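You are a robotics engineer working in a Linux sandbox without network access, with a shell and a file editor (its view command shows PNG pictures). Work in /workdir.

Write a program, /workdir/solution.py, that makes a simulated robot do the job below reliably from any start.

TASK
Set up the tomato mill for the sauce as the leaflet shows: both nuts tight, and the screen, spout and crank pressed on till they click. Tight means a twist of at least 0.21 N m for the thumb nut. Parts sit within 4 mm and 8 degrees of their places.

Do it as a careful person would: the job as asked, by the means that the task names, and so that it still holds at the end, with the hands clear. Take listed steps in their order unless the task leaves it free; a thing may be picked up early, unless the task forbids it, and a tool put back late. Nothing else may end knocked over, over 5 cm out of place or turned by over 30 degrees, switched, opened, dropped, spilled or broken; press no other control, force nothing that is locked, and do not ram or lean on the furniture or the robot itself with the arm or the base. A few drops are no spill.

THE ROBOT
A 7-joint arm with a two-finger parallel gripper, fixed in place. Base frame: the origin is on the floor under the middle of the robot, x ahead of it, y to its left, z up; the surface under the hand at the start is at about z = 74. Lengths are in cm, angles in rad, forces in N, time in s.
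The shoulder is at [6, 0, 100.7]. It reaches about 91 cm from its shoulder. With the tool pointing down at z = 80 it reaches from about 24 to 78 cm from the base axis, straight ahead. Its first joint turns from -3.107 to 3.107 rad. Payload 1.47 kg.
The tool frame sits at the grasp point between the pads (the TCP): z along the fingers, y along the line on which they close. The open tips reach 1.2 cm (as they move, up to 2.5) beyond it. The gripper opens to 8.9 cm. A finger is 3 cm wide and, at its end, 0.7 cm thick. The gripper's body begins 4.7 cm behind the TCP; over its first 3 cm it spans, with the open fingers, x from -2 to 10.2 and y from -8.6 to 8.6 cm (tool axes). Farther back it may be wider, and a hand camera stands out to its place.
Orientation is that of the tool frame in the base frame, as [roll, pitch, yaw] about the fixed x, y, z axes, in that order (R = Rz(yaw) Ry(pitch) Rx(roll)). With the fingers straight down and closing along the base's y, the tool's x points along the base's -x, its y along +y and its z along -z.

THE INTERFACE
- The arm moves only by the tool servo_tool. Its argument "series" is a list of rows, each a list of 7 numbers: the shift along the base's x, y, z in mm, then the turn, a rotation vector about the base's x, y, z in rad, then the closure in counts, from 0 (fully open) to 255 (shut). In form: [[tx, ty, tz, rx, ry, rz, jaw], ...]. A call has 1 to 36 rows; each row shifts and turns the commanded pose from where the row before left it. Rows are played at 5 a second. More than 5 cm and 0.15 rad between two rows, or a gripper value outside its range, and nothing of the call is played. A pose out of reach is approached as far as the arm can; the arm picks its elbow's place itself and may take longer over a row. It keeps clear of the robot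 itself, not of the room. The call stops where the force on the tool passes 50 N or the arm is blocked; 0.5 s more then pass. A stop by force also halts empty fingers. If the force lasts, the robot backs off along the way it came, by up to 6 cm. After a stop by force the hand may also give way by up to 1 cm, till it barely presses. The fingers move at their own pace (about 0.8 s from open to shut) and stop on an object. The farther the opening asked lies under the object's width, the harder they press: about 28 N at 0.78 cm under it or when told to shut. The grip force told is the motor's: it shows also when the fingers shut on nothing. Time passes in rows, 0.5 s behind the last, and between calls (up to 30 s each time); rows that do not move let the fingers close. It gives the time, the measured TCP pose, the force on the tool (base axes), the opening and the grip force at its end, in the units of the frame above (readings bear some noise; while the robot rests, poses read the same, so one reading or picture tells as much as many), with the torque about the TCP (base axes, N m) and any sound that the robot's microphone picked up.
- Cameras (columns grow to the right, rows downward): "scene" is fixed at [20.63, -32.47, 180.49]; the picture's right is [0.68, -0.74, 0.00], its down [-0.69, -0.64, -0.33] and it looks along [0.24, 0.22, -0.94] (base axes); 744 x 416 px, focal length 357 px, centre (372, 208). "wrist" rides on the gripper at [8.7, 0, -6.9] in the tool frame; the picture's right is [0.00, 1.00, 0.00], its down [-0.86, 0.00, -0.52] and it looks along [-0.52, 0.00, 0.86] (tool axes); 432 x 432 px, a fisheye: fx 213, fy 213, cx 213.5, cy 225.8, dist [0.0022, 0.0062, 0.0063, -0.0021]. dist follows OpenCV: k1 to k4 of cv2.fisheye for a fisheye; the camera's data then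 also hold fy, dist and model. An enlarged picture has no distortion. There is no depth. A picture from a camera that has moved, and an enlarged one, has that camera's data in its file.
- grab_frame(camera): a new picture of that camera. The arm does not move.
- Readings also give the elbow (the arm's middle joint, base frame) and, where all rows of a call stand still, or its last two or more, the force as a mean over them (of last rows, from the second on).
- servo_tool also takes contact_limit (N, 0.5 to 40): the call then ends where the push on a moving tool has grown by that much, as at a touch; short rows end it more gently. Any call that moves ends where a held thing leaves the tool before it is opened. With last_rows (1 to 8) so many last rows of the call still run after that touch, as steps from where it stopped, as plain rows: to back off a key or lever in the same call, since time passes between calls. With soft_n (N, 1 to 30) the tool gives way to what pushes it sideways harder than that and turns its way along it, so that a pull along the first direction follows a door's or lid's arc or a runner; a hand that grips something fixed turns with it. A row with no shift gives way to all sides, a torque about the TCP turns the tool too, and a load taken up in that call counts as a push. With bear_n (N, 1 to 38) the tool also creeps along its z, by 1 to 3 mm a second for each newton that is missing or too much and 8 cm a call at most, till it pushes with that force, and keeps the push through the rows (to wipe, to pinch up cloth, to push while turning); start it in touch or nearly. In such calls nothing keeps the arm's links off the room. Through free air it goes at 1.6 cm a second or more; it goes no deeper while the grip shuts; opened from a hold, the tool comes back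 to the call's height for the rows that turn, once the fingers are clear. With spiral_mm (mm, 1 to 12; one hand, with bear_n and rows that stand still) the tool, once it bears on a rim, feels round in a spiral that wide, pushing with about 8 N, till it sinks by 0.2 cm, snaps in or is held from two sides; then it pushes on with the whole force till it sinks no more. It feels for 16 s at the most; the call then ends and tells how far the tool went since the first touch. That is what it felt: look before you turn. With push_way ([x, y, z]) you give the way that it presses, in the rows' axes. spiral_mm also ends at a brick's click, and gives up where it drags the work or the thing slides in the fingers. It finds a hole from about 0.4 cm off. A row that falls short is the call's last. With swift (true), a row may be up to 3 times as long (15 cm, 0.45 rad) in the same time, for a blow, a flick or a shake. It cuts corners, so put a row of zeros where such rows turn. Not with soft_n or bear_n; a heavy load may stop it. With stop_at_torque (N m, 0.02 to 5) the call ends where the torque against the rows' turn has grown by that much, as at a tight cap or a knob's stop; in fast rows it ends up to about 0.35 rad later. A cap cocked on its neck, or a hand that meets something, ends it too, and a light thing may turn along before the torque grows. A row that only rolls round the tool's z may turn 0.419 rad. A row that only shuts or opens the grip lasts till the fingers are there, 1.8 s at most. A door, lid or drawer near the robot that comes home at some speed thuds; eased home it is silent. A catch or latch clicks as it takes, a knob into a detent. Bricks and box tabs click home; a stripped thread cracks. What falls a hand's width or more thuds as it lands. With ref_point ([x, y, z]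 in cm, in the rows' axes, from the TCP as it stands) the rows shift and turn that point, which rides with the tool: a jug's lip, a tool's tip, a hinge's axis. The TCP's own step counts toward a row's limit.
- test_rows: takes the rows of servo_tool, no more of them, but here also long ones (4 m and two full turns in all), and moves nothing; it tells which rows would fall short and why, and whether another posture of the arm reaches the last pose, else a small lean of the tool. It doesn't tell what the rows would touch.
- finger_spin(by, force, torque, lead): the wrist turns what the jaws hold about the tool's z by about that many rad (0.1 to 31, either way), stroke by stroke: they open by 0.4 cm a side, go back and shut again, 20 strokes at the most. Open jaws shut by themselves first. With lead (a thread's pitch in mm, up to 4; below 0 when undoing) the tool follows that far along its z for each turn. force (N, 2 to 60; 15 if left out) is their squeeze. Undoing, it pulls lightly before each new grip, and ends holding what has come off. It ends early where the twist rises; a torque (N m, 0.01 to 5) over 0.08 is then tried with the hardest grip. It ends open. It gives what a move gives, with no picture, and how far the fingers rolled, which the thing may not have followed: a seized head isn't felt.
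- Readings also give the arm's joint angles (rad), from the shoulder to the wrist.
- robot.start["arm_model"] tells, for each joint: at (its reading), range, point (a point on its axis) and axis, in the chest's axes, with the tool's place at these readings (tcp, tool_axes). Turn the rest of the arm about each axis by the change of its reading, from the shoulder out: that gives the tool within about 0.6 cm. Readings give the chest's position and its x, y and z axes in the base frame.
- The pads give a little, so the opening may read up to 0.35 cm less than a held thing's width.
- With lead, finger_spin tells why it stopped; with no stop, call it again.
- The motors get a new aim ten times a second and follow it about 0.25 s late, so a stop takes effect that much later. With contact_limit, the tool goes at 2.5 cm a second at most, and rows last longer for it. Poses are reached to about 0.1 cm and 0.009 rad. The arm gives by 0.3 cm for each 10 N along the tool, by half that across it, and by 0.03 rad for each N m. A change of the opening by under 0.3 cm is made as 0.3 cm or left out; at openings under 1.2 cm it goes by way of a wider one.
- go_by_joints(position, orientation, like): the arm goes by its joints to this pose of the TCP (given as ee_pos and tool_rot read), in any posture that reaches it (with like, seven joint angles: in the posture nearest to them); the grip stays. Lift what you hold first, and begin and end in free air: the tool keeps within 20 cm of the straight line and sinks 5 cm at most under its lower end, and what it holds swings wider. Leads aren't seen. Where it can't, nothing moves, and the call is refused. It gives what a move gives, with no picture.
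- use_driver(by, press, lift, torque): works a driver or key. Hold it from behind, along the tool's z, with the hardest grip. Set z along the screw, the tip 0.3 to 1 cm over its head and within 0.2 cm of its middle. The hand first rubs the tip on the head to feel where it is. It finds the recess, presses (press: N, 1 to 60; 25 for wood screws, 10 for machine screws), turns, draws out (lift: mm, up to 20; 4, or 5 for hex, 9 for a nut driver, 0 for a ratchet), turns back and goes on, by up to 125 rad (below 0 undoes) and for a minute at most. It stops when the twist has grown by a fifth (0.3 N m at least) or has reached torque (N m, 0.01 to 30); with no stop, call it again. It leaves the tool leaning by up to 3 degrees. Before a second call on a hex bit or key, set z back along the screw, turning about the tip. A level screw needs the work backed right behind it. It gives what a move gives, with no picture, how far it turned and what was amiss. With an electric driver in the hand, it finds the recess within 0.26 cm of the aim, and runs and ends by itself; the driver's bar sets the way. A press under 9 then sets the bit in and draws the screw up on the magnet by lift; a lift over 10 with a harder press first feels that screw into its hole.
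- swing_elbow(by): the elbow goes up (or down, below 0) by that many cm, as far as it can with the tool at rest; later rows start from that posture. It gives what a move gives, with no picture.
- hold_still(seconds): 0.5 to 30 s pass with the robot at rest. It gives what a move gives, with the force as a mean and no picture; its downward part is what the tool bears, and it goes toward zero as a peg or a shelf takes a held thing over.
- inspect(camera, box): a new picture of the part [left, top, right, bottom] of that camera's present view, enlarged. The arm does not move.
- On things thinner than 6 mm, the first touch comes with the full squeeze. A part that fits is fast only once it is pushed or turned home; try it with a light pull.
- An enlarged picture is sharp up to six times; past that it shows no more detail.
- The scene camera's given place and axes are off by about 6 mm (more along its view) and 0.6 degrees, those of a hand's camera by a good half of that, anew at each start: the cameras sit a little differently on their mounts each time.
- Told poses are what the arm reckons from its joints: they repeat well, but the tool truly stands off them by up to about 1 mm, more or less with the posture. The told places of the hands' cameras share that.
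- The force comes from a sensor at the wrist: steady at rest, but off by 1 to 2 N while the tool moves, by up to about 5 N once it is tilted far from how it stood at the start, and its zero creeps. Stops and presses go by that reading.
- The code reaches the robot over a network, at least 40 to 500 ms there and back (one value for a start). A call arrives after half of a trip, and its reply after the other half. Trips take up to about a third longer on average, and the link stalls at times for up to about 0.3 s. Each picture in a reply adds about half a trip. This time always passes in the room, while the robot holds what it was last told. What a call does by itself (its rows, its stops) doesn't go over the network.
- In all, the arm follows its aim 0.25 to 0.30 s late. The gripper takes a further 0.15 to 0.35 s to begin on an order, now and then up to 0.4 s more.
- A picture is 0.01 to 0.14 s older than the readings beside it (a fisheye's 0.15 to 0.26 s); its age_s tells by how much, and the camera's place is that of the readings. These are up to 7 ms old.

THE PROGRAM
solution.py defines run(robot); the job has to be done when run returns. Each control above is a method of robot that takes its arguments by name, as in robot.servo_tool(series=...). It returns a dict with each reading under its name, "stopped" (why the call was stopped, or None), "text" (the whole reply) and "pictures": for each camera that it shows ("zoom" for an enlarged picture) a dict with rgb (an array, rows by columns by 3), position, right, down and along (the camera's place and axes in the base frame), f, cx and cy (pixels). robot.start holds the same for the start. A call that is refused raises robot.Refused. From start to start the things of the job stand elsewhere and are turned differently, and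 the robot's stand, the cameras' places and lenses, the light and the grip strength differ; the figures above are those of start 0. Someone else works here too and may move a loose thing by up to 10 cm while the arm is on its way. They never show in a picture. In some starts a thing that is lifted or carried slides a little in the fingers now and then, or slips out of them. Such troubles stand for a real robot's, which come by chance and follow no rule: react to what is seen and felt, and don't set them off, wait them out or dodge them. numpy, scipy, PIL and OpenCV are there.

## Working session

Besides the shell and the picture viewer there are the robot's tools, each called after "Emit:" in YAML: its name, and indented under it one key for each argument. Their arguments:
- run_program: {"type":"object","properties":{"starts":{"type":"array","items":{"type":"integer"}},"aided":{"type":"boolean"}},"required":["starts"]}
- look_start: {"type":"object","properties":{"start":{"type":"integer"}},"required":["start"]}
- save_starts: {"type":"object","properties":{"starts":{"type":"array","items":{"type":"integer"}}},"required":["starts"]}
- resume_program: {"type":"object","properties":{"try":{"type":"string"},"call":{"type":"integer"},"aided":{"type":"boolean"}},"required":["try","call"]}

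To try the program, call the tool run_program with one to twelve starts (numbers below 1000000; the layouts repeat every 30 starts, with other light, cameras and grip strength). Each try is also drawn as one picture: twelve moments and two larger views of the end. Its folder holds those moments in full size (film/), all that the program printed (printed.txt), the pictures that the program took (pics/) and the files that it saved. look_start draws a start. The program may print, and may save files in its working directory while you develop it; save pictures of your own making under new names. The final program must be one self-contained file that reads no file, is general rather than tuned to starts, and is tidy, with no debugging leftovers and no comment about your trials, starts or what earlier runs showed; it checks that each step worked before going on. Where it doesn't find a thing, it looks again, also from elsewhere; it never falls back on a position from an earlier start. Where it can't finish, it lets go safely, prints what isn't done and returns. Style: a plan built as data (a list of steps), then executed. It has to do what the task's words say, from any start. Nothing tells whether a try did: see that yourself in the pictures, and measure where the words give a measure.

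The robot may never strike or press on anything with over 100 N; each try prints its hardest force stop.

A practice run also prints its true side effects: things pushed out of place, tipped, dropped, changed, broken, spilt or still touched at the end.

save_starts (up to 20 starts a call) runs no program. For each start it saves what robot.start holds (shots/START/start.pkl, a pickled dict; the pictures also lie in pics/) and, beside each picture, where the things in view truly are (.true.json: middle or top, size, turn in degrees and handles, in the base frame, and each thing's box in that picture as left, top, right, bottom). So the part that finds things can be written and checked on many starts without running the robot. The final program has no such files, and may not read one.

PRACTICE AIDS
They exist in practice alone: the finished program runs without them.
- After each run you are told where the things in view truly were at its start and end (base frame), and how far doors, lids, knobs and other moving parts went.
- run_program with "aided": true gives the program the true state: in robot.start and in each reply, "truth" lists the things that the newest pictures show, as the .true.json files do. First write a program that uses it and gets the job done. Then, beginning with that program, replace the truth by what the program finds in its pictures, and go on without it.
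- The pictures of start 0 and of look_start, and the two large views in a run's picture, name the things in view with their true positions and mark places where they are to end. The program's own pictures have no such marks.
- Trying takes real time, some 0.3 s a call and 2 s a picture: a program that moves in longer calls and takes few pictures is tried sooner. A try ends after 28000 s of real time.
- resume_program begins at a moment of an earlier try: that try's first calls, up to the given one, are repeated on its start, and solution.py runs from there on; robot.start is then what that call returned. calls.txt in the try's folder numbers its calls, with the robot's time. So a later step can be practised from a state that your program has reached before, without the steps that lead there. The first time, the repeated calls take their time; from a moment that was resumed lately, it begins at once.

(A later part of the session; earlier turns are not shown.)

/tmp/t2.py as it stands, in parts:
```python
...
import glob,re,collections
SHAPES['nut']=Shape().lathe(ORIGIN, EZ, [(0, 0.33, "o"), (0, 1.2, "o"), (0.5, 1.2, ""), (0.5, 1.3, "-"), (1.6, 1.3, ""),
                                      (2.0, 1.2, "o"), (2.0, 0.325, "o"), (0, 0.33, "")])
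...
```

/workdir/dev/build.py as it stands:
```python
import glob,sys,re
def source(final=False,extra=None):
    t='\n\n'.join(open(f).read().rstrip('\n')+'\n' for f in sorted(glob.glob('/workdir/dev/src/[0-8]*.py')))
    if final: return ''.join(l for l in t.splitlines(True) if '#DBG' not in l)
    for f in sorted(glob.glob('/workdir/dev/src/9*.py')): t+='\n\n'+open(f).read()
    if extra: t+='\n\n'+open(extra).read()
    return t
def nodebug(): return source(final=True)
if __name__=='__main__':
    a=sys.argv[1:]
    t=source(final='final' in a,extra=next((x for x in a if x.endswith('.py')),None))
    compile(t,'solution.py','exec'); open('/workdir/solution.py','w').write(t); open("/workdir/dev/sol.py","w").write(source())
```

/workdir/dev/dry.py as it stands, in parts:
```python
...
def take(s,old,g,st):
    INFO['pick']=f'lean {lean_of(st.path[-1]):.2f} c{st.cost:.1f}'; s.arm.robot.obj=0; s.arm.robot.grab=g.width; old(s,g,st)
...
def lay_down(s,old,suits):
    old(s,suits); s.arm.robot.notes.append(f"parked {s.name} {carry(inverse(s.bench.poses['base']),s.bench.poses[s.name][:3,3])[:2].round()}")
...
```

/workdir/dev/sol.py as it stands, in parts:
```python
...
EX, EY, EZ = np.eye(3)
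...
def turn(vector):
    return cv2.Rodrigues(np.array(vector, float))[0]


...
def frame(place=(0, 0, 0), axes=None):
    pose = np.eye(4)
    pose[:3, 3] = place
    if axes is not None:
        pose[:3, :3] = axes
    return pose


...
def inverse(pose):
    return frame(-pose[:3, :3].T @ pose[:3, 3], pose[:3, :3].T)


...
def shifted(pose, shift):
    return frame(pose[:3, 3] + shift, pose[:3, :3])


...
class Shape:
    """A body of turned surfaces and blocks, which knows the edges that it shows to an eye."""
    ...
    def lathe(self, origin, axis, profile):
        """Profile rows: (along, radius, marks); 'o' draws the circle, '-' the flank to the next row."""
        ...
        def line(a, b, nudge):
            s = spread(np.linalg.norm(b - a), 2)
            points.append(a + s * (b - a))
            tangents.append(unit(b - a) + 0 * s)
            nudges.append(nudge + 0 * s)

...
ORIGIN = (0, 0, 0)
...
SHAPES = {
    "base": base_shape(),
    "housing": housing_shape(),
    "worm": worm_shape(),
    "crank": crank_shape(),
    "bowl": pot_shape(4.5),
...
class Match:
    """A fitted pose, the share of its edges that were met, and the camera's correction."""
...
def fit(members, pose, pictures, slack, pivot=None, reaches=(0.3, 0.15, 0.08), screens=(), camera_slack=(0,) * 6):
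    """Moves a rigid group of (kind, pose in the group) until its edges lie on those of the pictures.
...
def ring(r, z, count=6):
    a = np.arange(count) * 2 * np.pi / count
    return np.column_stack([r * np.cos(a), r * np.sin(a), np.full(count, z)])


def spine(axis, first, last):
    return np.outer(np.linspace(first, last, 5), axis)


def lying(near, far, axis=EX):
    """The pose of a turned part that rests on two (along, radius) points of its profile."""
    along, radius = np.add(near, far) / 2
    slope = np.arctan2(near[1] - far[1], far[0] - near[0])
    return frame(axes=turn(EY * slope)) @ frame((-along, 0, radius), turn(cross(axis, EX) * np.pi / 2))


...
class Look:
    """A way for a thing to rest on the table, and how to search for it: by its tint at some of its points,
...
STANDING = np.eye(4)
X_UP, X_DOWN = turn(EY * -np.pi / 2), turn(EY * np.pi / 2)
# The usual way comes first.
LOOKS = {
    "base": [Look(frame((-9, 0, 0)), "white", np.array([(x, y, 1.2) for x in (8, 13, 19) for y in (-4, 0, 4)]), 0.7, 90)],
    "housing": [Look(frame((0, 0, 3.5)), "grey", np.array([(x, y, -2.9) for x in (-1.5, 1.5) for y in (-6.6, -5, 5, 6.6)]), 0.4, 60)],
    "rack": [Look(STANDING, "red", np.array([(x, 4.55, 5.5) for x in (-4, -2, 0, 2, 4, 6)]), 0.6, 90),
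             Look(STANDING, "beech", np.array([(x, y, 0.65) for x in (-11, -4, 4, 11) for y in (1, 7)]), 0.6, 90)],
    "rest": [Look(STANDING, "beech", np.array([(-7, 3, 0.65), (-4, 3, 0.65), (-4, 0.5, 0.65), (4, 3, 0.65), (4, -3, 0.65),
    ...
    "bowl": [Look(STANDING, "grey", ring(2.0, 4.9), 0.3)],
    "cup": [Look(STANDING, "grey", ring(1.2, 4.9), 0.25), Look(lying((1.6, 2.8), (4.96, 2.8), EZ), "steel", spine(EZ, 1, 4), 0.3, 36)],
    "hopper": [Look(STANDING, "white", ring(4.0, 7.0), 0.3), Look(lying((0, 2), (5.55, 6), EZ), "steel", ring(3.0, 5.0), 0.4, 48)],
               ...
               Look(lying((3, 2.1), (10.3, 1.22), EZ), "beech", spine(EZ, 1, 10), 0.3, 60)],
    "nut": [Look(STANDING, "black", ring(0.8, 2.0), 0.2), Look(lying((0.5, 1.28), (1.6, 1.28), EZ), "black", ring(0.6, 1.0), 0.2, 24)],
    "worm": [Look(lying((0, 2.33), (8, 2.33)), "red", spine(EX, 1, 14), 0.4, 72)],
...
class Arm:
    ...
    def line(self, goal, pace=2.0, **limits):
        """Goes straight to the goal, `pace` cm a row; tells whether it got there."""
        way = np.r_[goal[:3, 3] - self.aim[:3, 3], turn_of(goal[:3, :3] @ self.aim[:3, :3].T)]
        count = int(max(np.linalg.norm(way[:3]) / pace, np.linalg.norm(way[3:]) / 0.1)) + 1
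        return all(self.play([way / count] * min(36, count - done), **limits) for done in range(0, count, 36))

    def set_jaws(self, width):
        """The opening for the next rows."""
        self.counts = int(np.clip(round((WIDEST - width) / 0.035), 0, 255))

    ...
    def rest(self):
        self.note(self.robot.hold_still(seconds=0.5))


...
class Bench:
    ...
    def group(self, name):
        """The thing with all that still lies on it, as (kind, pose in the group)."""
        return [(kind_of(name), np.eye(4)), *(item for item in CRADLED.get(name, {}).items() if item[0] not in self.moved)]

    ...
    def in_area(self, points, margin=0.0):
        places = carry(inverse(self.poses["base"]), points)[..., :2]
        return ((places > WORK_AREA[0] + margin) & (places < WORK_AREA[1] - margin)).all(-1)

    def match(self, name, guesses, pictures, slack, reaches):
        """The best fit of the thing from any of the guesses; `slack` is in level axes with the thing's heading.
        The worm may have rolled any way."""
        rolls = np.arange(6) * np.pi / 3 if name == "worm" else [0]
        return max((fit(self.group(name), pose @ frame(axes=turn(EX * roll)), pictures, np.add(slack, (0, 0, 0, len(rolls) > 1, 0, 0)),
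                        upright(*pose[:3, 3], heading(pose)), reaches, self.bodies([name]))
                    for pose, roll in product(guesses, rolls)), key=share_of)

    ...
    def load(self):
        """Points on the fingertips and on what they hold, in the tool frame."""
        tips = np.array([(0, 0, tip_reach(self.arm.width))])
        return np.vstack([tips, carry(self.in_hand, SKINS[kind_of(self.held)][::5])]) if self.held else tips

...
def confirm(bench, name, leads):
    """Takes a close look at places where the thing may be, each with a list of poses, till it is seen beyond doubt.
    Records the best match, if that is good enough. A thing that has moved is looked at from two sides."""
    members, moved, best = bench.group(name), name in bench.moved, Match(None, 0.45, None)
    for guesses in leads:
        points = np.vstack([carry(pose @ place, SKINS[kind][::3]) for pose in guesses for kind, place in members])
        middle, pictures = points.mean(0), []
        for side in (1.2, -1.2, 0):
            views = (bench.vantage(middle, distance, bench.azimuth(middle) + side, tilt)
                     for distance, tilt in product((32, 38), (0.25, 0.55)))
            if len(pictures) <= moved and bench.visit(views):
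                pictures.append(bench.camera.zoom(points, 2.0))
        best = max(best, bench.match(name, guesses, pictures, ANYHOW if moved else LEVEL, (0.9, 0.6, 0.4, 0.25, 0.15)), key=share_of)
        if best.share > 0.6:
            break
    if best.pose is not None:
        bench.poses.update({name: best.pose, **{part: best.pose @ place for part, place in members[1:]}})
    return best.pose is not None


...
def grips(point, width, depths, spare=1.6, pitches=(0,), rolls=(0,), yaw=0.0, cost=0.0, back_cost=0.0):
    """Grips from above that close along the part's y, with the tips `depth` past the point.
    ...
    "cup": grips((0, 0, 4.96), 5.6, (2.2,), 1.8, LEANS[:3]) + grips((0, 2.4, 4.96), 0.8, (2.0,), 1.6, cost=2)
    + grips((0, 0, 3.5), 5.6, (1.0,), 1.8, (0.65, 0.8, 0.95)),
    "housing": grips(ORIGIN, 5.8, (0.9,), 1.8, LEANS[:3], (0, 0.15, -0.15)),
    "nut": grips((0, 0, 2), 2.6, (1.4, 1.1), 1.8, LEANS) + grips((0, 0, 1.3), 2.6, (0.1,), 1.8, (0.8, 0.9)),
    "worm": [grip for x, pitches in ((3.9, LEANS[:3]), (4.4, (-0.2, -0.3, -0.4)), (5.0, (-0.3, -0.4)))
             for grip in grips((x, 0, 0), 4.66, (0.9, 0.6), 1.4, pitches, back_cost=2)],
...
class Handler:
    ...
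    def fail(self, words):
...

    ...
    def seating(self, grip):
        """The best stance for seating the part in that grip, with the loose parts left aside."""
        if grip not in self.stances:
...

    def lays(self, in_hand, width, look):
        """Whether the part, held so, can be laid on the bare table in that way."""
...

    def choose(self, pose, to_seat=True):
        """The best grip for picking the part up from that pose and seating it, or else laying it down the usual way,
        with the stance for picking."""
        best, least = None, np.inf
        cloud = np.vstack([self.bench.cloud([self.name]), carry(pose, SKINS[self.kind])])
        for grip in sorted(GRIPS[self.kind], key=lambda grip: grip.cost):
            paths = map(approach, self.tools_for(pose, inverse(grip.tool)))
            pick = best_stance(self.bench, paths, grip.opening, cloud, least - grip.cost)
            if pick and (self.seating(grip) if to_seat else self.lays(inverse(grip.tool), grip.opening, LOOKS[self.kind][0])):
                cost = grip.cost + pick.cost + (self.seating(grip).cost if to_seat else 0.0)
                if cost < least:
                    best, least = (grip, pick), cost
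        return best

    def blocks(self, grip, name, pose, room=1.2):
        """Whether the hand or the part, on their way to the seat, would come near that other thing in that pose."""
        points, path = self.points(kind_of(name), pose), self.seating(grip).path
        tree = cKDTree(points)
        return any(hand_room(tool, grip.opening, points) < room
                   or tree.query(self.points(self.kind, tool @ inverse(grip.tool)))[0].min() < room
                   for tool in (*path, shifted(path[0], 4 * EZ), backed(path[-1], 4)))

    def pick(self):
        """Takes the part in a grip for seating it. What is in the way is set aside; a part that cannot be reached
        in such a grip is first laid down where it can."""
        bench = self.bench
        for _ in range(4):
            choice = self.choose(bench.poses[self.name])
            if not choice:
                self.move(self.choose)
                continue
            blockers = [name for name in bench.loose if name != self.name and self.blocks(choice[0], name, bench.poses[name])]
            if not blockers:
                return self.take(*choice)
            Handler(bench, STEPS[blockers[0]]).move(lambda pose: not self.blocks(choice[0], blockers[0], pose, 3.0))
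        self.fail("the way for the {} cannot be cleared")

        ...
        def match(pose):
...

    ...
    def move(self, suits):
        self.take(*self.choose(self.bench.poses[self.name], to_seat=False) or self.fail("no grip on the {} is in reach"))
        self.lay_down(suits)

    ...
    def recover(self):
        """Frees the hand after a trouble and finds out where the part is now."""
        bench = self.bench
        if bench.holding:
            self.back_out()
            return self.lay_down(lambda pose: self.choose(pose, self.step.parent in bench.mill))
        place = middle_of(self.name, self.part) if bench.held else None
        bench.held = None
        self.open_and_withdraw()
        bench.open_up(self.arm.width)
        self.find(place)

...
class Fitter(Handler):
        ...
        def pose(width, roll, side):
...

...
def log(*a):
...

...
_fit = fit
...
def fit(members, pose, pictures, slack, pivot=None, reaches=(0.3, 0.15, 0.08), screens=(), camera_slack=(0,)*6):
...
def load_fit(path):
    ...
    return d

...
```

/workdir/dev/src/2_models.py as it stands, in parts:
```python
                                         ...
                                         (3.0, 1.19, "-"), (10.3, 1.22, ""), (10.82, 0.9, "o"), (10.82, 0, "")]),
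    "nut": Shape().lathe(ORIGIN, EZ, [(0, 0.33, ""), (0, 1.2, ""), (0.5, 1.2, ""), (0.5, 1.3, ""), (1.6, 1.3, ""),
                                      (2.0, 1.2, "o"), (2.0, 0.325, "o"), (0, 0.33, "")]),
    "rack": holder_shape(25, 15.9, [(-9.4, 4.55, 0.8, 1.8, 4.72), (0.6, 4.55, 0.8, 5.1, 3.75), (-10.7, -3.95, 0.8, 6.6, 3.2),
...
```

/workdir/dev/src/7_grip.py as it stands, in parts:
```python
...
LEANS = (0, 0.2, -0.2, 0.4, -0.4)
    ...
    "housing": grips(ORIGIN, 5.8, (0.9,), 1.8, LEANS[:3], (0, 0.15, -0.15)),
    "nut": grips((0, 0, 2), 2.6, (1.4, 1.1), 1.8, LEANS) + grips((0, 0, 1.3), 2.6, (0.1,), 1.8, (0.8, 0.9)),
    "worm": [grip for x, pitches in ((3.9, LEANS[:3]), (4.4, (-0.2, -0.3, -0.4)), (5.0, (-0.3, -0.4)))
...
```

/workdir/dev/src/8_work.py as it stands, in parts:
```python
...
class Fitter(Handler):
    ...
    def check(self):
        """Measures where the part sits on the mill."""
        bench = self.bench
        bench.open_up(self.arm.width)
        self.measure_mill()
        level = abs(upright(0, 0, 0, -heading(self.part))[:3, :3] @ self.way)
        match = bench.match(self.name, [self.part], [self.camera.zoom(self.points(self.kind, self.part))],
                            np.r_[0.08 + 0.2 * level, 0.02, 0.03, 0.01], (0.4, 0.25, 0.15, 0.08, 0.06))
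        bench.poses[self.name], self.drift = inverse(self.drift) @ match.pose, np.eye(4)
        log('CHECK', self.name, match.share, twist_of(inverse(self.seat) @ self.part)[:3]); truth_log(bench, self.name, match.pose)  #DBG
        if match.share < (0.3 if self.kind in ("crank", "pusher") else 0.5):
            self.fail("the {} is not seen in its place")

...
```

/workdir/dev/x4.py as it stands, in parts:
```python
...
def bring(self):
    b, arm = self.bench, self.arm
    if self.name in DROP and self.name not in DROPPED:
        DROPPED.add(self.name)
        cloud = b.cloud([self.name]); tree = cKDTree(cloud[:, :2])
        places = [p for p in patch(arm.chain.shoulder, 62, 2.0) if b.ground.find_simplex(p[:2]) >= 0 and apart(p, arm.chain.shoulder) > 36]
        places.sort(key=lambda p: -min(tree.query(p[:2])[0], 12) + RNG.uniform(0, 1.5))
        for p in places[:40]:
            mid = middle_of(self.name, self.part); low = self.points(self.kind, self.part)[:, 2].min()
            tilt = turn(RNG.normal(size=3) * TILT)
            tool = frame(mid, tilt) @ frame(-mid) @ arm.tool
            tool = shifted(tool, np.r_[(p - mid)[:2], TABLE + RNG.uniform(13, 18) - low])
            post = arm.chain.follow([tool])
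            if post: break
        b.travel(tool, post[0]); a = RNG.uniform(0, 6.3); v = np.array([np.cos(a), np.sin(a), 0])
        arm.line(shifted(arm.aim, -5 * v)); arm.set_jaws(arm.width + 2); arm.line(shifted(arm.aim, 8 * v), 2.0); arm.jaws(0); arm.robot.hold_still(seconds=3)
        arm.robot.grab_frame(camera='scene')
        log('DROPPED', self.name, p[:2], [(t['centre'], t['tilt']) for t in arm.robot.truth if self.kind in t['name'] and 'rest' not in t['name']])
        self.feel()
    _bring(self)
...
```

View /tmp/m0.png

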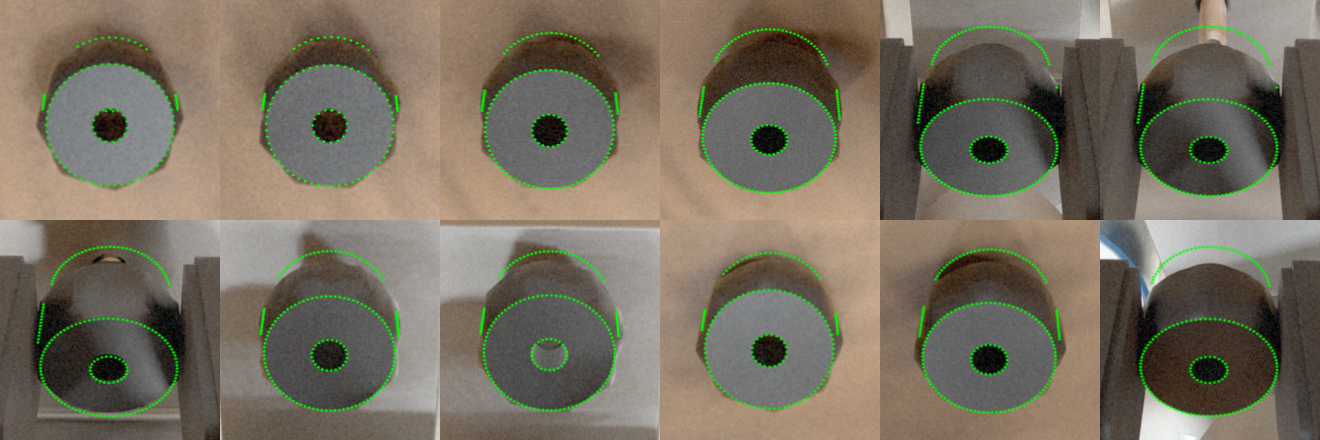

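```bash
cd /workdir/dev; sed -i 's/\[(0, 0.33, "o"), (0, 1.2, "o"), (0.5, 1.2, ""), (0.5, 1.3, "-"), (1.6, 1.3, ""),/[(0, 0.33, ""), (0, 0.7, ""), (0.5, 0.7, ""), (0.5, 1.22, "o"), (0.55, 1.27, "-"), (1.8, 1.27, ""),/' /tmp/t2.py; python3 /tmp/t2.py
```

```text
10 0.93 0.84 [ 0.   -0.   -0.01] | 11 0.89 0.82 [-0.01  0.    0.  ] | 36 0.87 0.75 [ 0.  0. -0.] | 37 0.9 0.78 [-0. -0.  0.] | 38 0.86 0.74 [-0. -0. -0.] | 40 0.82 0.72 [-0.  0.  0.] | 42 0.73 0.64 [-0.  0. -0.] | 44 0.73 0.64 [-0.   -0.   -0.01] | 46 0.7 0.6 [0.   0.01 0.02] | 47 0.85 0.69 [ 0.   -0.01 -0.  ] | 48 0.87 0.74 [ 0.   -0.01 -0.  ] | 49 0.82 0.83 [-0.  0.  0.] | 51 0.8 0.79 [-0.  0. -0.] | 53 0.77 0.75 [ 0. -0.  0.] | 55 0.62 0.54 [ 0.    0.01 -0.01] | 57 0.78 0.69 [0.   0.   0.01] | 
10 0.86 0.8 [-0. -0.  0.] | 11 0.97 0.97 [ 0.  0. -0.] | 33 0.88 0.77 [ 0. -0.  0.] | 34 0.87 0.76 [ 0. -0.  0.] | 35 0.83 0.84 [0. 0. 0.] | 37 0.77 0.76 [-0. -0. -0.] | 39 0.78 0.79 [-0. -0.  0.] | 41 0.72 0.63 [0.   0.   0.01] | 43 0.73 0.68 [-0. -0. -0.] | 44 0.84 0.75 [ 0.01 -0.01  0.01] | 45 0.79 0.68 [-0.   -0.02  0.01] | 46 0.86 0.69 [-0.  0.  0.] | 48 0.82 0.66 [-0.   -0.01  0.  ] | 50 0.81 0.68 [-0. -0.  0.] | 52 0.73 0.64 [-0.01 -0.03  0.03] | 54 0.79 0.8 [-0.   -0.01 -0.01] | 
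```

View /tmp/m0.png

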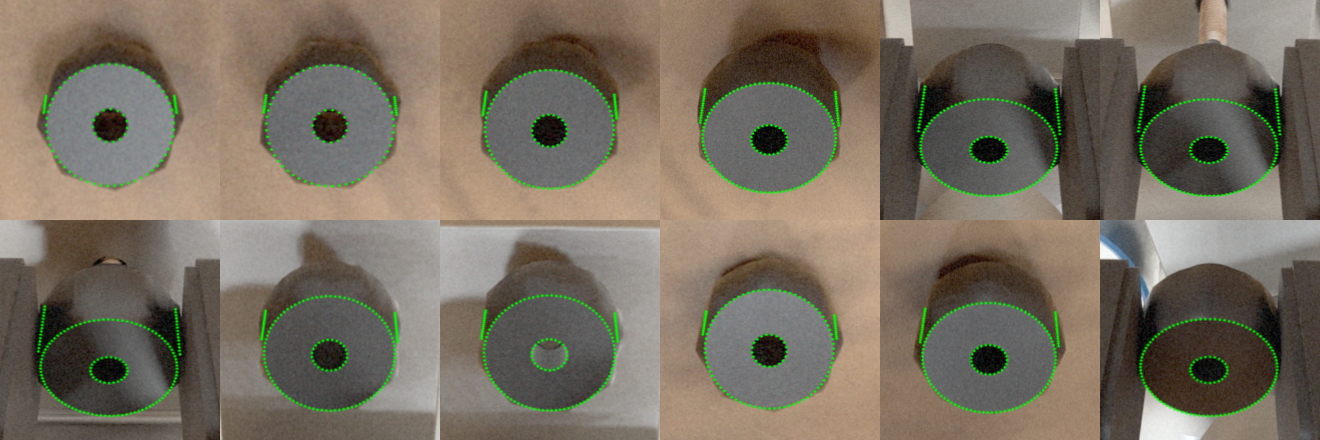

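```bash
cd /workdir/dev; python3 - <<'E'
def sub(p,*pairs):
    s=open(p).read()
    for a,b in pairs:
        assert s.count(a)==1,(p,a,s.count(a))
        s=s.replace(a,b)
    open(p,'w').write(s)
sub('src/2_models.py',('''[(0, 0.33, ""), (0, 1.2, ""), (0.5, 1.2, ""), (0.5, 1.3, ""), (1.6, 1.3, ""),
                                      (2.0, 1.2, "o"), (2.0, 0.325, "o"), (0, 0.33, "")]''','''[(0, 0.33, ""), (0, 0.7, ""), (0.5, 0.7, ""), (0.5, 1.27, "o-"), (1.8, 1.27, ""),
                                      (2.0, 1.2, "o"), (2.0, 0.325, "o"), (0, 0.33, "")]'''))
sub('src/8_work.py',('''(0.3 if self.kind in ("crank", "pusher") else 0.5)''','''(0.33 if self.kind in ("crank", "pusher", "nut") else 0.5)'''))
sub('src/7_grip.py',('2.6, (1.4, 1.1), 1.8, LEANS)','2.6, (1.65, 1.1), 1.8, LEANS)'))
sub('x4.py',('b.ground.find_simplex(p[:2]) >= 0','b.in_area(p, 14)'),('RNG.uniform(13, 18)','RNG.uniform(*HEIGHT)'),
('arm.line(shifted(arm.aim, -5 * v)); arm.set_jaws(arm.width + 2); arm.line(shifted(arm.aim, 8 * v), 2.0)','arm.line(shifted(arm.aim, -2 * v)); arm.set_jaws(arm.width + 2); arm.line(shifted(arm.aim, 4 * v), 1.0)'))
E
sed -i '/^SHAPES\[.nut.\]/,+1d' /tmp/t2.py; python3 build.py; python3 /tmp/t2.py; cp -r src src_036; ./mk 036_start20 0 12 "SEED=1; TILT=0.04; HEIGHT=(11,14); DROP=set(STEPS)" x4.py
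```

```text
10 0.93 0.8 [ 0.01 -0.   -0.01] | 11 0.89 0.76 [-0.01  0.    0.  ] | 36 0.87 0.68 [ 0.01 -0.   -0.  ] | 37 0.9 0.69 [-0.   -0.01 -0.  ] | 38 0.86 0.63 [-0.01 -0.   -0.  ] | 40 0.82 0.6 [-0.  0.  0.] | 42 0.73 0.56 [ 0.01 -0.01  0.  ] | 44 0.73 0.55 [-0.02 -0.04 -0.06] | 46 0.7 0.55 [-0.01 -0.01 -0.02] | 47 0.85 0.63 [-0.01 -0.02 -0.01] | 48 0.87 0.66 [-0.  0.  0.] | 49 0.82 0.66 [ 0.01  0.01 -0.01] | 51 0.8 0.63 [ 0.02  0.02 -0.01] | 53 0.77 0.63 [ 0.01  0.01 -0.01] | 55 0.62 0.46 [ 0.03  0.03 -0.05] | 57 0.78 0.69 [0. 0. 0.] | 
10 0.86 0.75 [-0. -0. -0.] | 11 0.97 0.97 [ 0.  0. -0.] | 33 0.88 0.67 [-0.   -0.01 -0.  ] | 34 0.87 0.67 [ 0. -0.  0.] | 35 0.83 0.66 [-0.01 -0.01 -0.01] | 37 0.77 0.62 [-0.   -0.01 -0.01] | 39 0.78 0.64 [-0.01 -0.01 -0.  ] | 41 0.72 0.56 [-0.01 -0.01 -0.01] | 43 0.73 0.6 [-0.01 -0.02 -0.03] | 44 0.84 0.66 [ 0.01 -0.02  0.01] | 45 0.79 0.59 [ 0.   -0.01  0.01] | 46 0.86 0.61 [ 0. -0.  0.] | 48 0.82 0.61 [ 0.01 -0.01  0.  ] | 50 0.81 0.59 [ 0.    0.01 -0.  ] | 52 0.73 0.55 [-0.   -0.02  0.02] | 54 0.79 0.8 [-0.   -0.01 -0.01] | 
== state 0 at call 63
```

```bash
cd /workdir/dev; cat > /tmp/t3.py <<'E'
exec(open('/workdir/dev/sol.py').read())
import re
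F=[]
for d in ['036_start17','036_start20']:
    for l in open(f'/workdir/runs/{d}/log.txt'):
        m=re.match(r' fit(\d+) nut ',l)
        if m: F.append(load_fit(f'/workdir/runs/{d}/fits/{int(m.group(1)):03d}.pkl'))
for r in (1.15,1.2,1.25,1.3):
    out=[]
    for z in (0.0,0.1,0.2,0.3,0.4,0.5):
        SHAPES['nut']=Shape().lathe(ORIGIN, EZ, [(0, 0.33, ""), (0, 0.7, ""), (z, 0.7, ""), (z, r, "o-"), (1.8, r, ""),(2.0, 1.2, "o"), (2.0, 0.325, "o"), (0, 0.33, "")])
        s=[_fit(f['members'],f['out'],f['pictures'],(.001,.001,.001,0,0,0),f['pivot'],f['reaches'][-1:],f['screens']).share for f in F]
        out.append(f'{np.mean(s):.2f}/{min(s):.2f}')
    print(r,out)
E
python3 /tmp/t3.py
```

```text
1.15 ['0.62/0.50', '0.63/0.50', '0.63/0.51', '0.65/0.54', '0.65/0.50', '0.66/0.51']
1.2 ['0.63/0.50', '0.63/0.50', '0.64/0.50', '0.64/0.52', '0.66/0.54', '0.67/0.53']
1.25 ['0.62/0.45', '0.62/0.46', '0.63/0.46', '0.63/0.48', '0.64/0.48', '0.65/0.50']
1.3 ['0.62/0.43', '0.63/0.43', '0.64/0.43', '0.64/0.44', '0.65/0.45', '0.65/0.45']
```

```bash
cd /workdir/dev; sed -i 's/(0.5, 1.27, "o-"), (1.8, 1.27, ""),/(0.5, 1.25, "-"), (1.8, 1.25, ""),/' src/2_models.py; python3 build.py; python3 /tmp/t2.py | tr '|' '\n' | awk '{printf "%s ", $3}'; ./mk 036_start20 0 12 "SEED=1; TILT=0.04; HEIGHT=(11,14); DROP=set(STEPS)" x4.py
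```

```text
0.86 0.8 0.74 0.77 0.74 0.71 0.65 0.64 0.6 0.72 0.77 0.78 0.75 0.75 0.56 0.69  0.77 0.97 0.75 0.75 0.84 0.76 0.79 0.61 0.66 0.71 0.69 0.73 0.7 0.7 0.6 0.8  == state 0 at call 63
```

Emit:
resume_program:
  try: "036_start20"
  call: 63
  aided: true

```text
start 20: the program ran to its end; ended at 813 s after 347 calls; force stops 0; side effects: none; picture: runs/037_start20/film.png
truly, at the start (base frame, cm): mill housing middle [23.0, 67.9, 78.3], turned -9.0 degrees; mill worm middle [75.9, 39.8, 79.0], turned 29.0 degrees; spacer bush middle [8.6, 47.2, 77.0], turned -76.0 degrees; hopper middle [70.1, 16.4, 77.7], turned 1.0 degrees; tomato pusher middle [34.5, 38.1, 79.4], turned 22.0 degrees; pulp bowl middle [53.3, 24.1, 76.5], turned -40.0 degrees; skin cup middle [42.8, 36.0, 76.5], turned -99.0 degrees; thumb nut middle [28.7, 30.8, 75.0], turned 110.0 degrees; thumb nut middle [33.1, 70.0, 75.0], turned 173.0 degrees; cone screen middle [68.2, 33.9, 79.1], turned 130.0 degrees; skin spout middle [79.2, 29.2, 79.0], turned 145.0 degrees; mill crank middle [4.8, 55.0, 77.1], turned 27.0 degrees; crank rest middle [5.8, 52.8, 75.2], turned -63.0 degrees
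truly, at the end (base frame, cm): mill housing middle [23.0, 67.9, 78.3], turned -9.0 degrees; mill worm middle [75.9, 39.8, 79.0], turned 29.0 degrees; spacer bush middle [8.6, 47.2, 77.0], turned -76.0 degrees; hopper middle [70.1, 16.4, 77.7], turned 1.0 degrees; tomato pusher middle [34.5, 38.1, 79.4], turned 22.0 degrees; pulp bowl middle [46.6, 46.6, 77.9], turned -72.0 degrees; skin cup middle [20.9, 37.9, 76.5], turned 84.0 degrees; thumb nut middle [28.7, 30.8, 75.0], turned 110.0 degrees; thumb nut middle [33.1, 70.0, 75.0], turned 173.0 degrees; cone screen middle [68.2, 33.9, 79.1], turned 130.0 degrees; skin spout middle [79.2, 29.2, 79.0], turned 145.0 degrees; mill crank middle [4.8, 55.0, 77.1], turned 27.0 degrees; leaflet middle [60.4, 74.2, 87.3], turned -30.0 degrees; drying rack middle [74.6, 35.5, 76.3], turned -23.0 degrees
bowl: the bowl has slipped out of the fingers
cup: the cup has slipped out of the fingers
cup: the cup is not where it was
not found: cup
```

```bash
cd /workdir; dev/lg runs/037_start20/log.txt | grep -E "DROPPED|TROUBLE|fit|CHECK|heard" | sed -E 's/ F \[.*heard/ heard/' | cut -c1-150
```

```text
 fit1 bowl share 0.91 [53.26 24.02 73.98] yaw 0.1 moved [-0.04 -0.01 0.03] [-0.07 0.06 -0.01] n1 first 0.91
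 fit2 bowl share 0.90 [53.31 24.02 73.98] yaw 0.2 moved [0.05 0. -0.] [0.01 -0.18 0.01] n1 first 0.90
DROPPED bowl [21.99 46.01] [([24.7, 44.7, 76.5], 0)]
TROUBLE the bowl has slipped out of the fingers
 fit3 bowl share 0.88 [24.69 44.74 74.05] yaw 1.9 moved [0.11 -0.04 0.05] [0.23 -0.15 1.9] n3 first 0.87
 fit4 bowl share 0.91 [24.69 44.7 74.01] yaw 1.9 moved [-0.01 -0.04 -0.04] [-0.1 0.03 0.02] n1 first 0.91
 fit5 bowl share 0.90 [24.69 44.68 74.01] yaw 1.9 moved [0. -0.02 -0.01] [-0.01 0.03 0.] n1 first 0.90
 fit6 bowl share 0.85 [46.59 46.38 77.93] yaw -29.9 moved [-0.02 0.01 -0.] [-0.14 -0.2 -0.01] n1 first 0.85
 fit7 base share 0.76 [0.04 0.01 -0.02] yaw 0.0 moved [-0.05 0.03 0.02] [-0. -0.05 0.03] 0.1s
 fit8 bowl share 0.86 [46.52 46.61 75.42] yaw -29.9 moved [0. 0. -0.] [-0.04 0.02 0.] n1 first 0.86
 fit9 base share 0.76 [-0.11 0.07 0.07] yaw -0.0 moved [0.03 0.01 0.02] [0.03 0.09 -0.03] 0.1s
 fit10 bowl share 0.92 [46.54 46.58 75.41] yaw -29.9 moved [-0.08 0.04 -0.02] [-0.01 -0.26 0.] n1 first 0.92
CHECK bowl 0.917 [-0.08 0.04 -0.02]
 fit11 cup share 0.88 [42.81 35.93 73.99] yaw 0.1 moved [-0.03 -0.04 0.02] [-0.11 0.07 -0.01] n1 first 0.88
 fit12 cup share 0.81 [42.85 35.89 74.] yaw 0.1 moved [0.03 -0.04 0.01] [0.01 -0.34 0.01] n1 first 0.81
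 #138 servo t270 [0.81 3.92 0.] [22.35 52.14 92.03] heard: thud
DROPPED cup [21.99 50.01] [([20.9, 37.9, 76.5], 180)]
TROUBLE the cup has slipped out of the fingers
 fit13 cup share 0.29 [21.47 38.89 72.62] yaw -1.2 moved [1.59 0.06 0.01] [12.7 -97.79 -12.7] n12 first 0.23
 fit14 cup share 0.44 [11.23 41.18 79.24] yaw -62.9 moved [0.92 0.31 2.42] [0.16 8.05 -3.42] n3 first 0.18
 fit15 cup share 0.15 [22.66 62.43 75.23] yaw 3.8 moved [-0.64 0.57 1.16] [0.56 18.98 3.56] n3 first 0.13
 fit16 cup share 0.22 [34.49 49.22 74.12] yaw -0.9 moved [0.08 -0.07 0.11] [-8.63 1.7 -0.73] n3 first 0.22
 fit17 cup share 0.13 [11.68 49.42 74.78] yaw 0.0 moved [0.05 -0.13 0.78] [2.83 -0.22 0.05] n3 first 0.12
 fit18 cup share 0.31 [19.89 38.36 73.05] yaw 0.9 moved [-1.42 0.26 -0.95] [7.2 16.43 -0.13] n12 first 0.31
 fit19 cup share 0.29 [51.61 42.24 75.27] yaw -120.3 moved [-0.03 -0.9 -1.53] [-0.04 -5.33 0.27] n3 first 0.29
 fit20 cup share 0.18 [75.53 30.27 74.18] yaw 1.3 moved [-0.52 0.48 0.16] [9.48 -0.8 1.32] n3 first 0.17
 fit21 cup share 0.24 [60.79 62.59 76.23] yaw 0.2 moved [0.24 -0.14 2.22] [6.89 3.34 -0.04] n3 first 0.20
 fit22 cup share 0.16 [0.98 42.53 76.61] yaw 0.0 moved [0.24 0.07 2.48] [17.67 -1.2 0.23] n3 first 0.14
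 fit23 cup share 0.29 [21.66 38.2 73.04] yaw -0.6 moved [0.61 -0.01 -1.] [4.78 -13.11 -0.06] n9 first 0.28
 fit24 cup share 0.00 [80.56 71.72 76.8] yaw -40.0 moved [-0. -0. 0.] n3 first 0.00
 fit25 cup share 0.00 [79.88 73.3 74.] yaw 0.0 moved [0. 0. 0.] n3 first 0.00
 fit26 cup share 0.20 [56.32 44.33 79.92] yaw -32.2 moved [0.39 0.27 3.08] [-0.17 -9.67 -2.44] n6 first 0.18
 fit27 cup share 0.19 [53.66 66.33 78.12] yaw 0.1 moved [-0.12 0.55 4.11] [8.05 -1.28 0.24] n3 first 0.17
 fit28 cup share 0.20 [44.84 57.66 75.66] yaw 146.8 moved [0.13 -0.59 -1.14] [-0.15 -7.19 -4.06] n9 first 0.20
 fit29 cup share 0.46 [6.55 50.46 78.27] yaw 27.1 moved [0.45 0.21 1.46] [0.14 6.44 -3.38] n3 first 0.18
 fit30 cup share 0.26 [19.59 37.88 73.01] yaw -4.2 moved [-1.72 0.05 -0.99] [1.04 20.13 -4.24] n6 first 0.26
 fit31 cup share 0.14 [22.14 64.38 76.14] yaw -2.5 moved [1.66 1.25 2.14] [12.54 -21.59 -0.03] n3 first 0.14
 fit32 cup share 0.00 [81.25 65.88 74.] yaw 0.0 moved [0. 0. 0.] n3 first 0.00
 fit33 cup share 0.18 [6.05 49.93 78.28] yaw 30.0 moved [-0.69 -0.24 0.01] [-0.03 0.24 3.11] n1 first 0.18
TROUBLE the cup is not where it was
 fit34 cup share 0.42 [6.46 50.46 78.79] yaw 26.7 moved [-0.08 0.04 0.52] [-0. -0.45 -0.33] n1 first 0.42
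 fit35 cup share 0.37 [8.41 47.73 74.54] yaw 26.3 moved [0.06 0.54 -2.26] [-0.3 6.36 7.07] n12 first 0.37
 fit36 cup share 0.41 [3.16 57. 76.46] yaw -63.4 moved [0.37 -0.4 -0.34] [0.62 -12.8 7.5] n6 first 0.41
 fit37 cup share 0.30 [4.15 52.08 75.17] yaw 114.8 moved [0.48 0.41 -1.63] [0.18 4.65 -5.78] n3 first 0.30
 fit38 cup share 0.30 [20.51 38.43 72.91] yaw 1.3 moved [-0.6 0.1 -1.12] [10.27 8.35 0.55] n9 first 0.28
 fit39 cup share 0.28 [51.71 42.21 75.49] yaw -120.2 moved [-0.05 -0.79 -1.31] [-0.02 -5.1 0.16] n6 first 0.28
 fit40 cup share 0.38 [56.98 39.7 80.98] yaw -118.9 moved [-0.62 0.89 4.17] [0.06 -4.61 0.72] n3 first 0.28
 fit41 cup share 0.18 [1.35 42.2 76.54] yaw -0.5 moved [0.47 -0.12 2.46] [14.36 -4.53 0.03] n3 first 0.15
 fit42 cup share 0.19 [60.69 62.2 76.89] yaw 0.1 moved [0.5 -0.48 2.89] [2.3 3.55 0.03] n3 first 0.17
 fit43 cup share 0.00 [80.56 71.72 76.8] yaw -40.0 moved [-0. -0. 0.] n3 first 0.00
 fit44 cup share 0.27 [21.96 38.07 72.99] yaw -0.2 moved [1.21 0.24 -1.01] [3.09 -16.22 0.25] n9 first 0.27
 fit45 cup share 0.00 [79.88 73.3 74.] yaw 0.0 moved [0. 0. 0.] n3 first 0.00
 fit46 cup share 0.20 [56.27 44.2 80.24] yaw -32.2 moved [0.24 0.42 3.4] [-0.18 -9.85 -2.29] n6 first 0.19
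 fit47 cup share 0.18 [53.68 65.74 78.29] yaw 5.8 moved [-0.12 0.1 4.29] [0.71 -1.06 5.84] n3 first 0.18
 fit48 cup share 0.19 [45.05 57.33 76.23] yaw 144.6 moved [0.07 -0.24 -0.57] [-0.14 -3.85 -6.56] n6 first 0.19
 fit49 cup share 0.32 [6.46 50.35 78.41] yaw 25.0 moved [0.68 0.24 1.6] [0.17 5.34 -6.25] n3 first 0.17
 fit50 cup share 0.28 [20.16 38.04 72.75] yaw 0.8 moved [-1.69 0.49 -1.25] [4.88 14.25 0.21] n6 first 0.28
 fit51 cup share 0.16 [20.19 62.52 77.14] yaw 0.1 moved [-0.28 -0.34 3.12] [-5.65 0.21 0.07] n3 first 0.13
 fit52 cup share 0.15 [69.23 55.78 78.07] yaw -0.3 moved [-0.05 0.09 4.05] [-6.24 3.45 -0.13] n3 first 0.14
 fit53 cup share 0.00 [81.53 66.15 74.] yaw 0.0 moved [0. 0. 0.] n3 first 0.00
```

```bash
cd /workdir; cat > dev/shares.py <<'E'
import sys,glob,pickle,collections,numpy as np
S=collections.defaultdict(lambda:collections.defaultdict(list))
for d in sys.argv[1:]:
    for f in sorted(glob.glob(d+'/fits/*.pkl')):
        x=pickle.load(open(f,'rb'))
        k=x['members'][0][0]; r=x['reaches'][0]; sl=x['slack']
        ctx={0.9:'confirm',0.6:'spot'}.get(r) or (('held' if sl[1]==0.1 else 'check') if r==0.4 else None)
        if ctx: S[k][ctx].append(x['share'])
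for k,v in S.items():
    print(f'{k:8s}',*(f"{c}: {' '.join(f'{s:.2f}' for s in np.sort(v[c])[:4])} ~{np.median(v[c]):.2f} |" for c in ('confirm','spot','held','check') if v[c]))
E
python3 dev/shares.py runs/033_start* runs/036_start{17,20,21}; du -sh runs | tail -1; df -h /workdir | tail -1
```

```text
hopper   confirm: 0.84 0.87 0.87 0.87 ~0.88 | spot: 0.84 0.84 0.84 0.84 ~0.87 | held: 0.82 0.83 0.83 0.84 ~0.88 | check: 0.83 0.83 0.84 0.84 ~0.85 |
rack     confirm: 0.71 0.74 0.75 0.75 ~0.77 |
bowl     confirm: 0.92 0.92 0.92 0.92 ~0.93 | spot: 0.08 0.81 0.84 0.86 ~0.89 | held: 0.78 0.79 0.79 0.79 ~0.84 | check: 0.87 0.88 0.88 0.90 ~0.92 |
cup      confirm: 0.88 0.89 0.89 0.90 ~0.91 | spot: 0.74 0.75 0.76 0.77 ~0.85 | held: 0.67 0.67 0.68 0.69 ~0.74 | check: 0.79 0.81 0.81 0.84 ~0.89 |
rest     confirm: 0.77 0.77 0.79 0.79 ~0.82 |
housing  confirm: 0.34 0.35 0.35 0.35 ~0.77 | spot: 0.70 0.71 0.71 0.71 ~0.83 | held: 0.69 0.71 0.72 0.72 ~0.79 | check: 0.72 0.73 0.74 0.74 ~0.86 |
pusher   confirm: 0.07 0.08 0.09 0.53 ~0.63 | spot: 0.51 0.52 0.53 0.53 ~0.57 | held: 0.55 0.57 0.60 0.60 ~0.66 | check: 0.45 0.45 0.45 0.45 ~0.49 |
nut      confirm: 0.86 0.88 0.89 0.90 ~0.93 | spot: 0.70 0.74 0.76 0.77 ~0.87 | held: 0.71 0.72 0.73 0.74 ~0.82 | check: 0.61 0.62 0.69 0.70 ~0.74 |
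worm     spot: 0.28 0.29 0.30 0.31 ~0.69 | held: 0.70 0.72 0.72 0.72 ~0.77 | check: 0.22 0.23 0.24 0.24 ~0.76 |
screen   confirm: 0.52 ~0.52 | spot: 0.61 0.63 0.64 0.64 ~0.71 | held: 0.67 0.70 0.70 0.72 ~0.75 | check: 0.68 0.72 0.72 0.73 ~0.76 |
spout    spot: 0.71 0.74 0.74 0.78 ~0.81 | held: 0.77 0.77 0.78 0.78 ~0.80 | check: 0.69 0.71 0.72 0.75 ~0.78 |
bush     spot: 0.74 0.76 0.77 0.78 ~0.81 | held: 0.81 0.81 0.82 0.83 ~0.84 | check: 0.71 0.72 0.72 0.74 ~0.75 |
crank    confirm: 0.11 0.55 0.68 ~0.55 | spot: 0.11 0.54 0.57 0.60 ~0.71 | held: 0.59 0.62 0.64 0.65 ~0.84 | check: 0.28 0.39 0.41 0.42 ~0.56 |
2.5G	runs
/dev/vda        252G  4.0G   78G   5% /
```

```bash
cd /workdir/dev; python3 - <<'E'
def sub(p,*pairs):
    s=open(p).read()
    for a,b in pairs:
        assert s.count(a)==1,(p,a,s.count(a))
        s=s.replace(a,b)
    open(p,'w').write(s)
sub('src/6_survey.py',('Match(None, 0.45, None)','Match(None, 0.5, None)'))
sub('src/3_see.py',
('''X_UP, X_DOWN = turn(EY * -np.pi / 2), turn(EY * np.pi / 2)
# The usual way comes first.''','''X_UP, X_DOWN, Z_DOWN = turn(EY * -np.pi / 2), turn(EY * np.pi / 2), turn(EY * np.pi)
# The usual way comes first, the one farthest from it last.'''),
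('''Look(lying((1.6, 2.8), (4.96, 2.8), EZ), "steel", spine(EZ, 1, 4), 0.3, 36)],''','''Look(lying((1.6, 2.8), (4.96, 2.8), EZ), "steel", spine(EZ, 1, 4), 0.3, 36),
            Look(frame((0, 0, 4.96), Z_DOWN), "steel", ring(1.2, 0), 0.25)],'''),
('''"black", ring(0.6, 1.0), 0.2, 24)],''','''"black", ring(0.6, 1.0), 0.2, 24),
            Look(frame((0, 0, 2), Z_DOWN), "black", ring(0.9, 0.5), 0.2)],'''))
sub('src/7_grip.py',
('''    + grips((0, 0, 3.5), 5.6, (1.0,), 1.8, (0.65, 0.8, 0.95)),''','''    + grips((0, 0, 3.5), 5.6, (1.0,), 1.8, (0.65, 0.8, 0.95)) + grips((0, 0, 2.2), 5.6, (0.8,), 1.8, (2.2, 2.35, 2.5)),'''),
('''grips((0, 0, 1.3), 2.6, (0.1,), 1.8, (0.8, 0.9)),''','''grips((0, 0, 1.3), 2.6, (0.1,), 1.8, (0.8, 0.9))
    + grips((0, 0, 0.7), 2.6, (0.1,), 1.8, (2.25, 2.35)),'''))
sub('src/8_work.py',
('''    def choose(self, pose, to_seat=True):
        """The best grip for picking the part up from that pose and seating it, or else laying it down the usual way,
        with the stance for picking."""''','''    def choose(self, pose, look=None):
        """The best grip for picking the part up from that pose and seating it, or else laying it down in the given way,
        with the stance for picking."""'''),
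('''            if pick and (self.seating(grip) if to_seat else self.lays(inverse(grip.tool), grip.opening, LOOKS[self.kind][0])):
                cost = grip.cost + pick.cost + (self.seating(grip).cost if to_seat else 0.0)''','''            if pick and (self.lays(inverse(grip.tool), grip.opening, look) if look else self.seating(grip)):
                cost = grip.cost + pick.cost + (0.0 if look else self.seating(grip).cost)'''),
('''    def blocks(self, grip''','''    def handy(self, pose):
        """Whether the part can be seated from that pose or, if that is not a usual one, be set right."""
        usual = LOOKS[self.kind][0]
        return self.choose(pose, None if self.step.parent in self.bench.mill and pose[2, :3] @ usual.rest[2, :3] > 0.99 else usual)

    def blocks(self, grip'''),
('''                self.move(self.choose)
                continue''','''                self.move(self.handy)
                continue'''),
('''        self.take(*self.choose(self.bench.poses[self.name], to_seat=False) or self.fail("no grip on the {} is in reach"))
''','''        choices = (self.choose(self.bench.poses[self.name], look) for look in LOOKS[self.kind])
        self.take(*next(filter(None, choices), None) or self.fail("no grip on the {} is in reach"))
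'''),
('''self.lay_down(lambda pose: self.choose(pose, self.step.parent in bench.mill))''','''self.lay_down(self.handy)'''),
('''        self.move(self.choose)
        if self.kind == "crank":''','''        self.move(self.handy)
        if self.kind == "crank":'''))
E
grep -n "to_seat\|choose(" *.py | grep -v "^sol.py" | cut -c1-170; sed -n 1,200p dry.py | cut -c1-200
```

```text
exec(open('/workdir/dev/sol.py').read())
log=lambda *a:None
truth_log=log
class Fake:
    class Refused(Exception): pass
    def __init__(s,k):
        s.start=pickle.load(open(f'/workdir/shots/{k}/start.pkl','rb')); s.ch=Chain(s.start); s.ch.low=s.ch.low-.1; s.ch.high=s.ch.high+.1; s.q=np.array(s.start['joint angles']); s.T=s.ch.forward(s.q)
        s.T=frame(s.start['ee_pos'],Rotation.from_euler('xyz',s.start['tool_rot']).as_matrix())
    def rep(s): return {'ee_pos':s.T[:3,3].copy(),'tool_rot':Rotation.from_matrix(s.T[:3,:3]).as_euler('xyz'),'joint angles':s.q,'gripper_width':s.w,'force':[0,0,0],'torque':[0,0,0],'text':'','stopped
    def servo_tool(s,series,**k):
        for r in series: s.T=frame(s.T[:3,3]+np.array(r[:3])/10,turn(r[3:6])@s.T[:3,:3]); s.w=max(WIDEST-.035*r[6],s.obj,0)
        q=s.ch.solve(s.T,s.q)
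        if q is None: s.notes.append('unreach')
        else:
            if abs(q[6]-s.q[6])>3: s.notes.append('j7wrap')
            s.q=q
        return s.rep()
    def go_by_joints(s,position,orientation,like):
        s.T=frame(position,Rotation.from_euler('xyz',orientation).as_matrix()); s.q=np.array(like); return s.rep()
    def hold_still(s,seconds): return s.rep()
def patch_(cls):
    def deco(f):
        old=getattr(cls,f.__name__); setattr(cls,f.__name__,lambda s,*a,**k: f(s,old,*a,**k))
    return deco
INFO={}
@patch_(Handler)
def spot(s,old): pass
@patch_(Handler)
def measure_held(s,old): return 0
@patch_(Handler)
def take(s,old,g,st):
    INFO['pick']=f'lean {lean_of(st.path[-1]):.2f} c{st.cost:.1f}'; s.arm.robot.obj=0; s.arm.robot.grab=g.width; old(s,g,st)
@patch_(Arm)
def jaws(s,old,w):
    s.robot.obj=getattr(s.robot,'grab',0) if w==0 else 0
    if w==0: s.robot.grab=0
    old(s,w)
@patch_(Handler)
def lay_down(s,old,suits):
    old(s,suits); s.arm.robot.notes.append(f"parked {s.name} {carry(inverse(s.bench.poses['base']),s.bench.poses[s.name][:3,3])[:2].round()}")
@patch_(Handler)
def placing(s,old,*a):
    s.st=old(s,*a); return s.st
@patch_(Fitter)
def measure_mill(s,old): pass
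@patch_(Fitter)
def slide(s,old,d,f): return old(s,max(d,0),f)
@patch_(Fitter)
def press(s,old,f):
    if f>10: s.arm.clicks+=1
@patch_(Fitter)
def pinch_on(s,old): old(s); s.arm.clicks+=1
@patch_(Fitter)
def draw_tight(s,old,m): return True
@patch_(Fitter)
def check(s,old): s.bench.open_up(s.arm.width)
STEPS['crank'].finish=Fitter.pinch_on
Arm.strokes=lambda s,*a: False
Q0=np.array([.3,-.3,0,1.9,0,1.4,0])
def dry(k,poses,steps=range(12)):
    b=Bench(Fake(k)); b.poses=dict(poses); out=[]
    for i,step in enumerate(PLAN):
        if i not in steps: b.poses[step.part]=b.poses[step.parent]@frame(step.seat); b.mill.add(step.part); b.moved.add(step.part); continue
        f=Fitter(b,step); t=time.time(); DBGROUTE.clear(); b.arm.robot.notes=[]; INFO['pick']='c0'
        try:
            f.attempt(); err=''; place=f.st
            if EXTRA and step.way[0]:
                if step.part=='crank': f.take_off(); b.poses['crank']=f.seat; b.mill.add('crank')
                elif step.part!='worm': b.poses[step.part]=shifted(f.seat,-.5*f.way); step.finish(f)
        except Trouble as e:
            err=str(e); b.held=None; b.arm.swing(b.arm.chain.forward(Q0)[0],Q0); b.arm.robot.obj=0; b.poses[step.part]=b.poses[step.parent]@frame(step.seat); b.mill.add(step.part); place=None
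        least=min([r[0] for r in DBGROUTE]+[3]); dt=time.time()-t
        if err or b.arm.robot.notes or least<1 or dt>12 or max(place.cost,float(INFO['pick'].split('c')[1]))>(5.5 if i==9 else 2.5):
            out.append(f"{step.part}: {err} {INFO['pick']} place {place and round(place.cost,1)} way {least:.1f} {set(b.arm.robot.notes) or ''} {dt:.0f}s")
    return out
EXTRA='EXTRA' in os.environ
if __name__=='__main__':
    L=pickle.load(open('layouts.pkl','rb'))
    for k in eval(sys.argv[1]):
        t=time.time(); o=dry(k,L[k]); print(k,f'{time.time()-t:.0f}s',' | '.join(o),flush=True)
```

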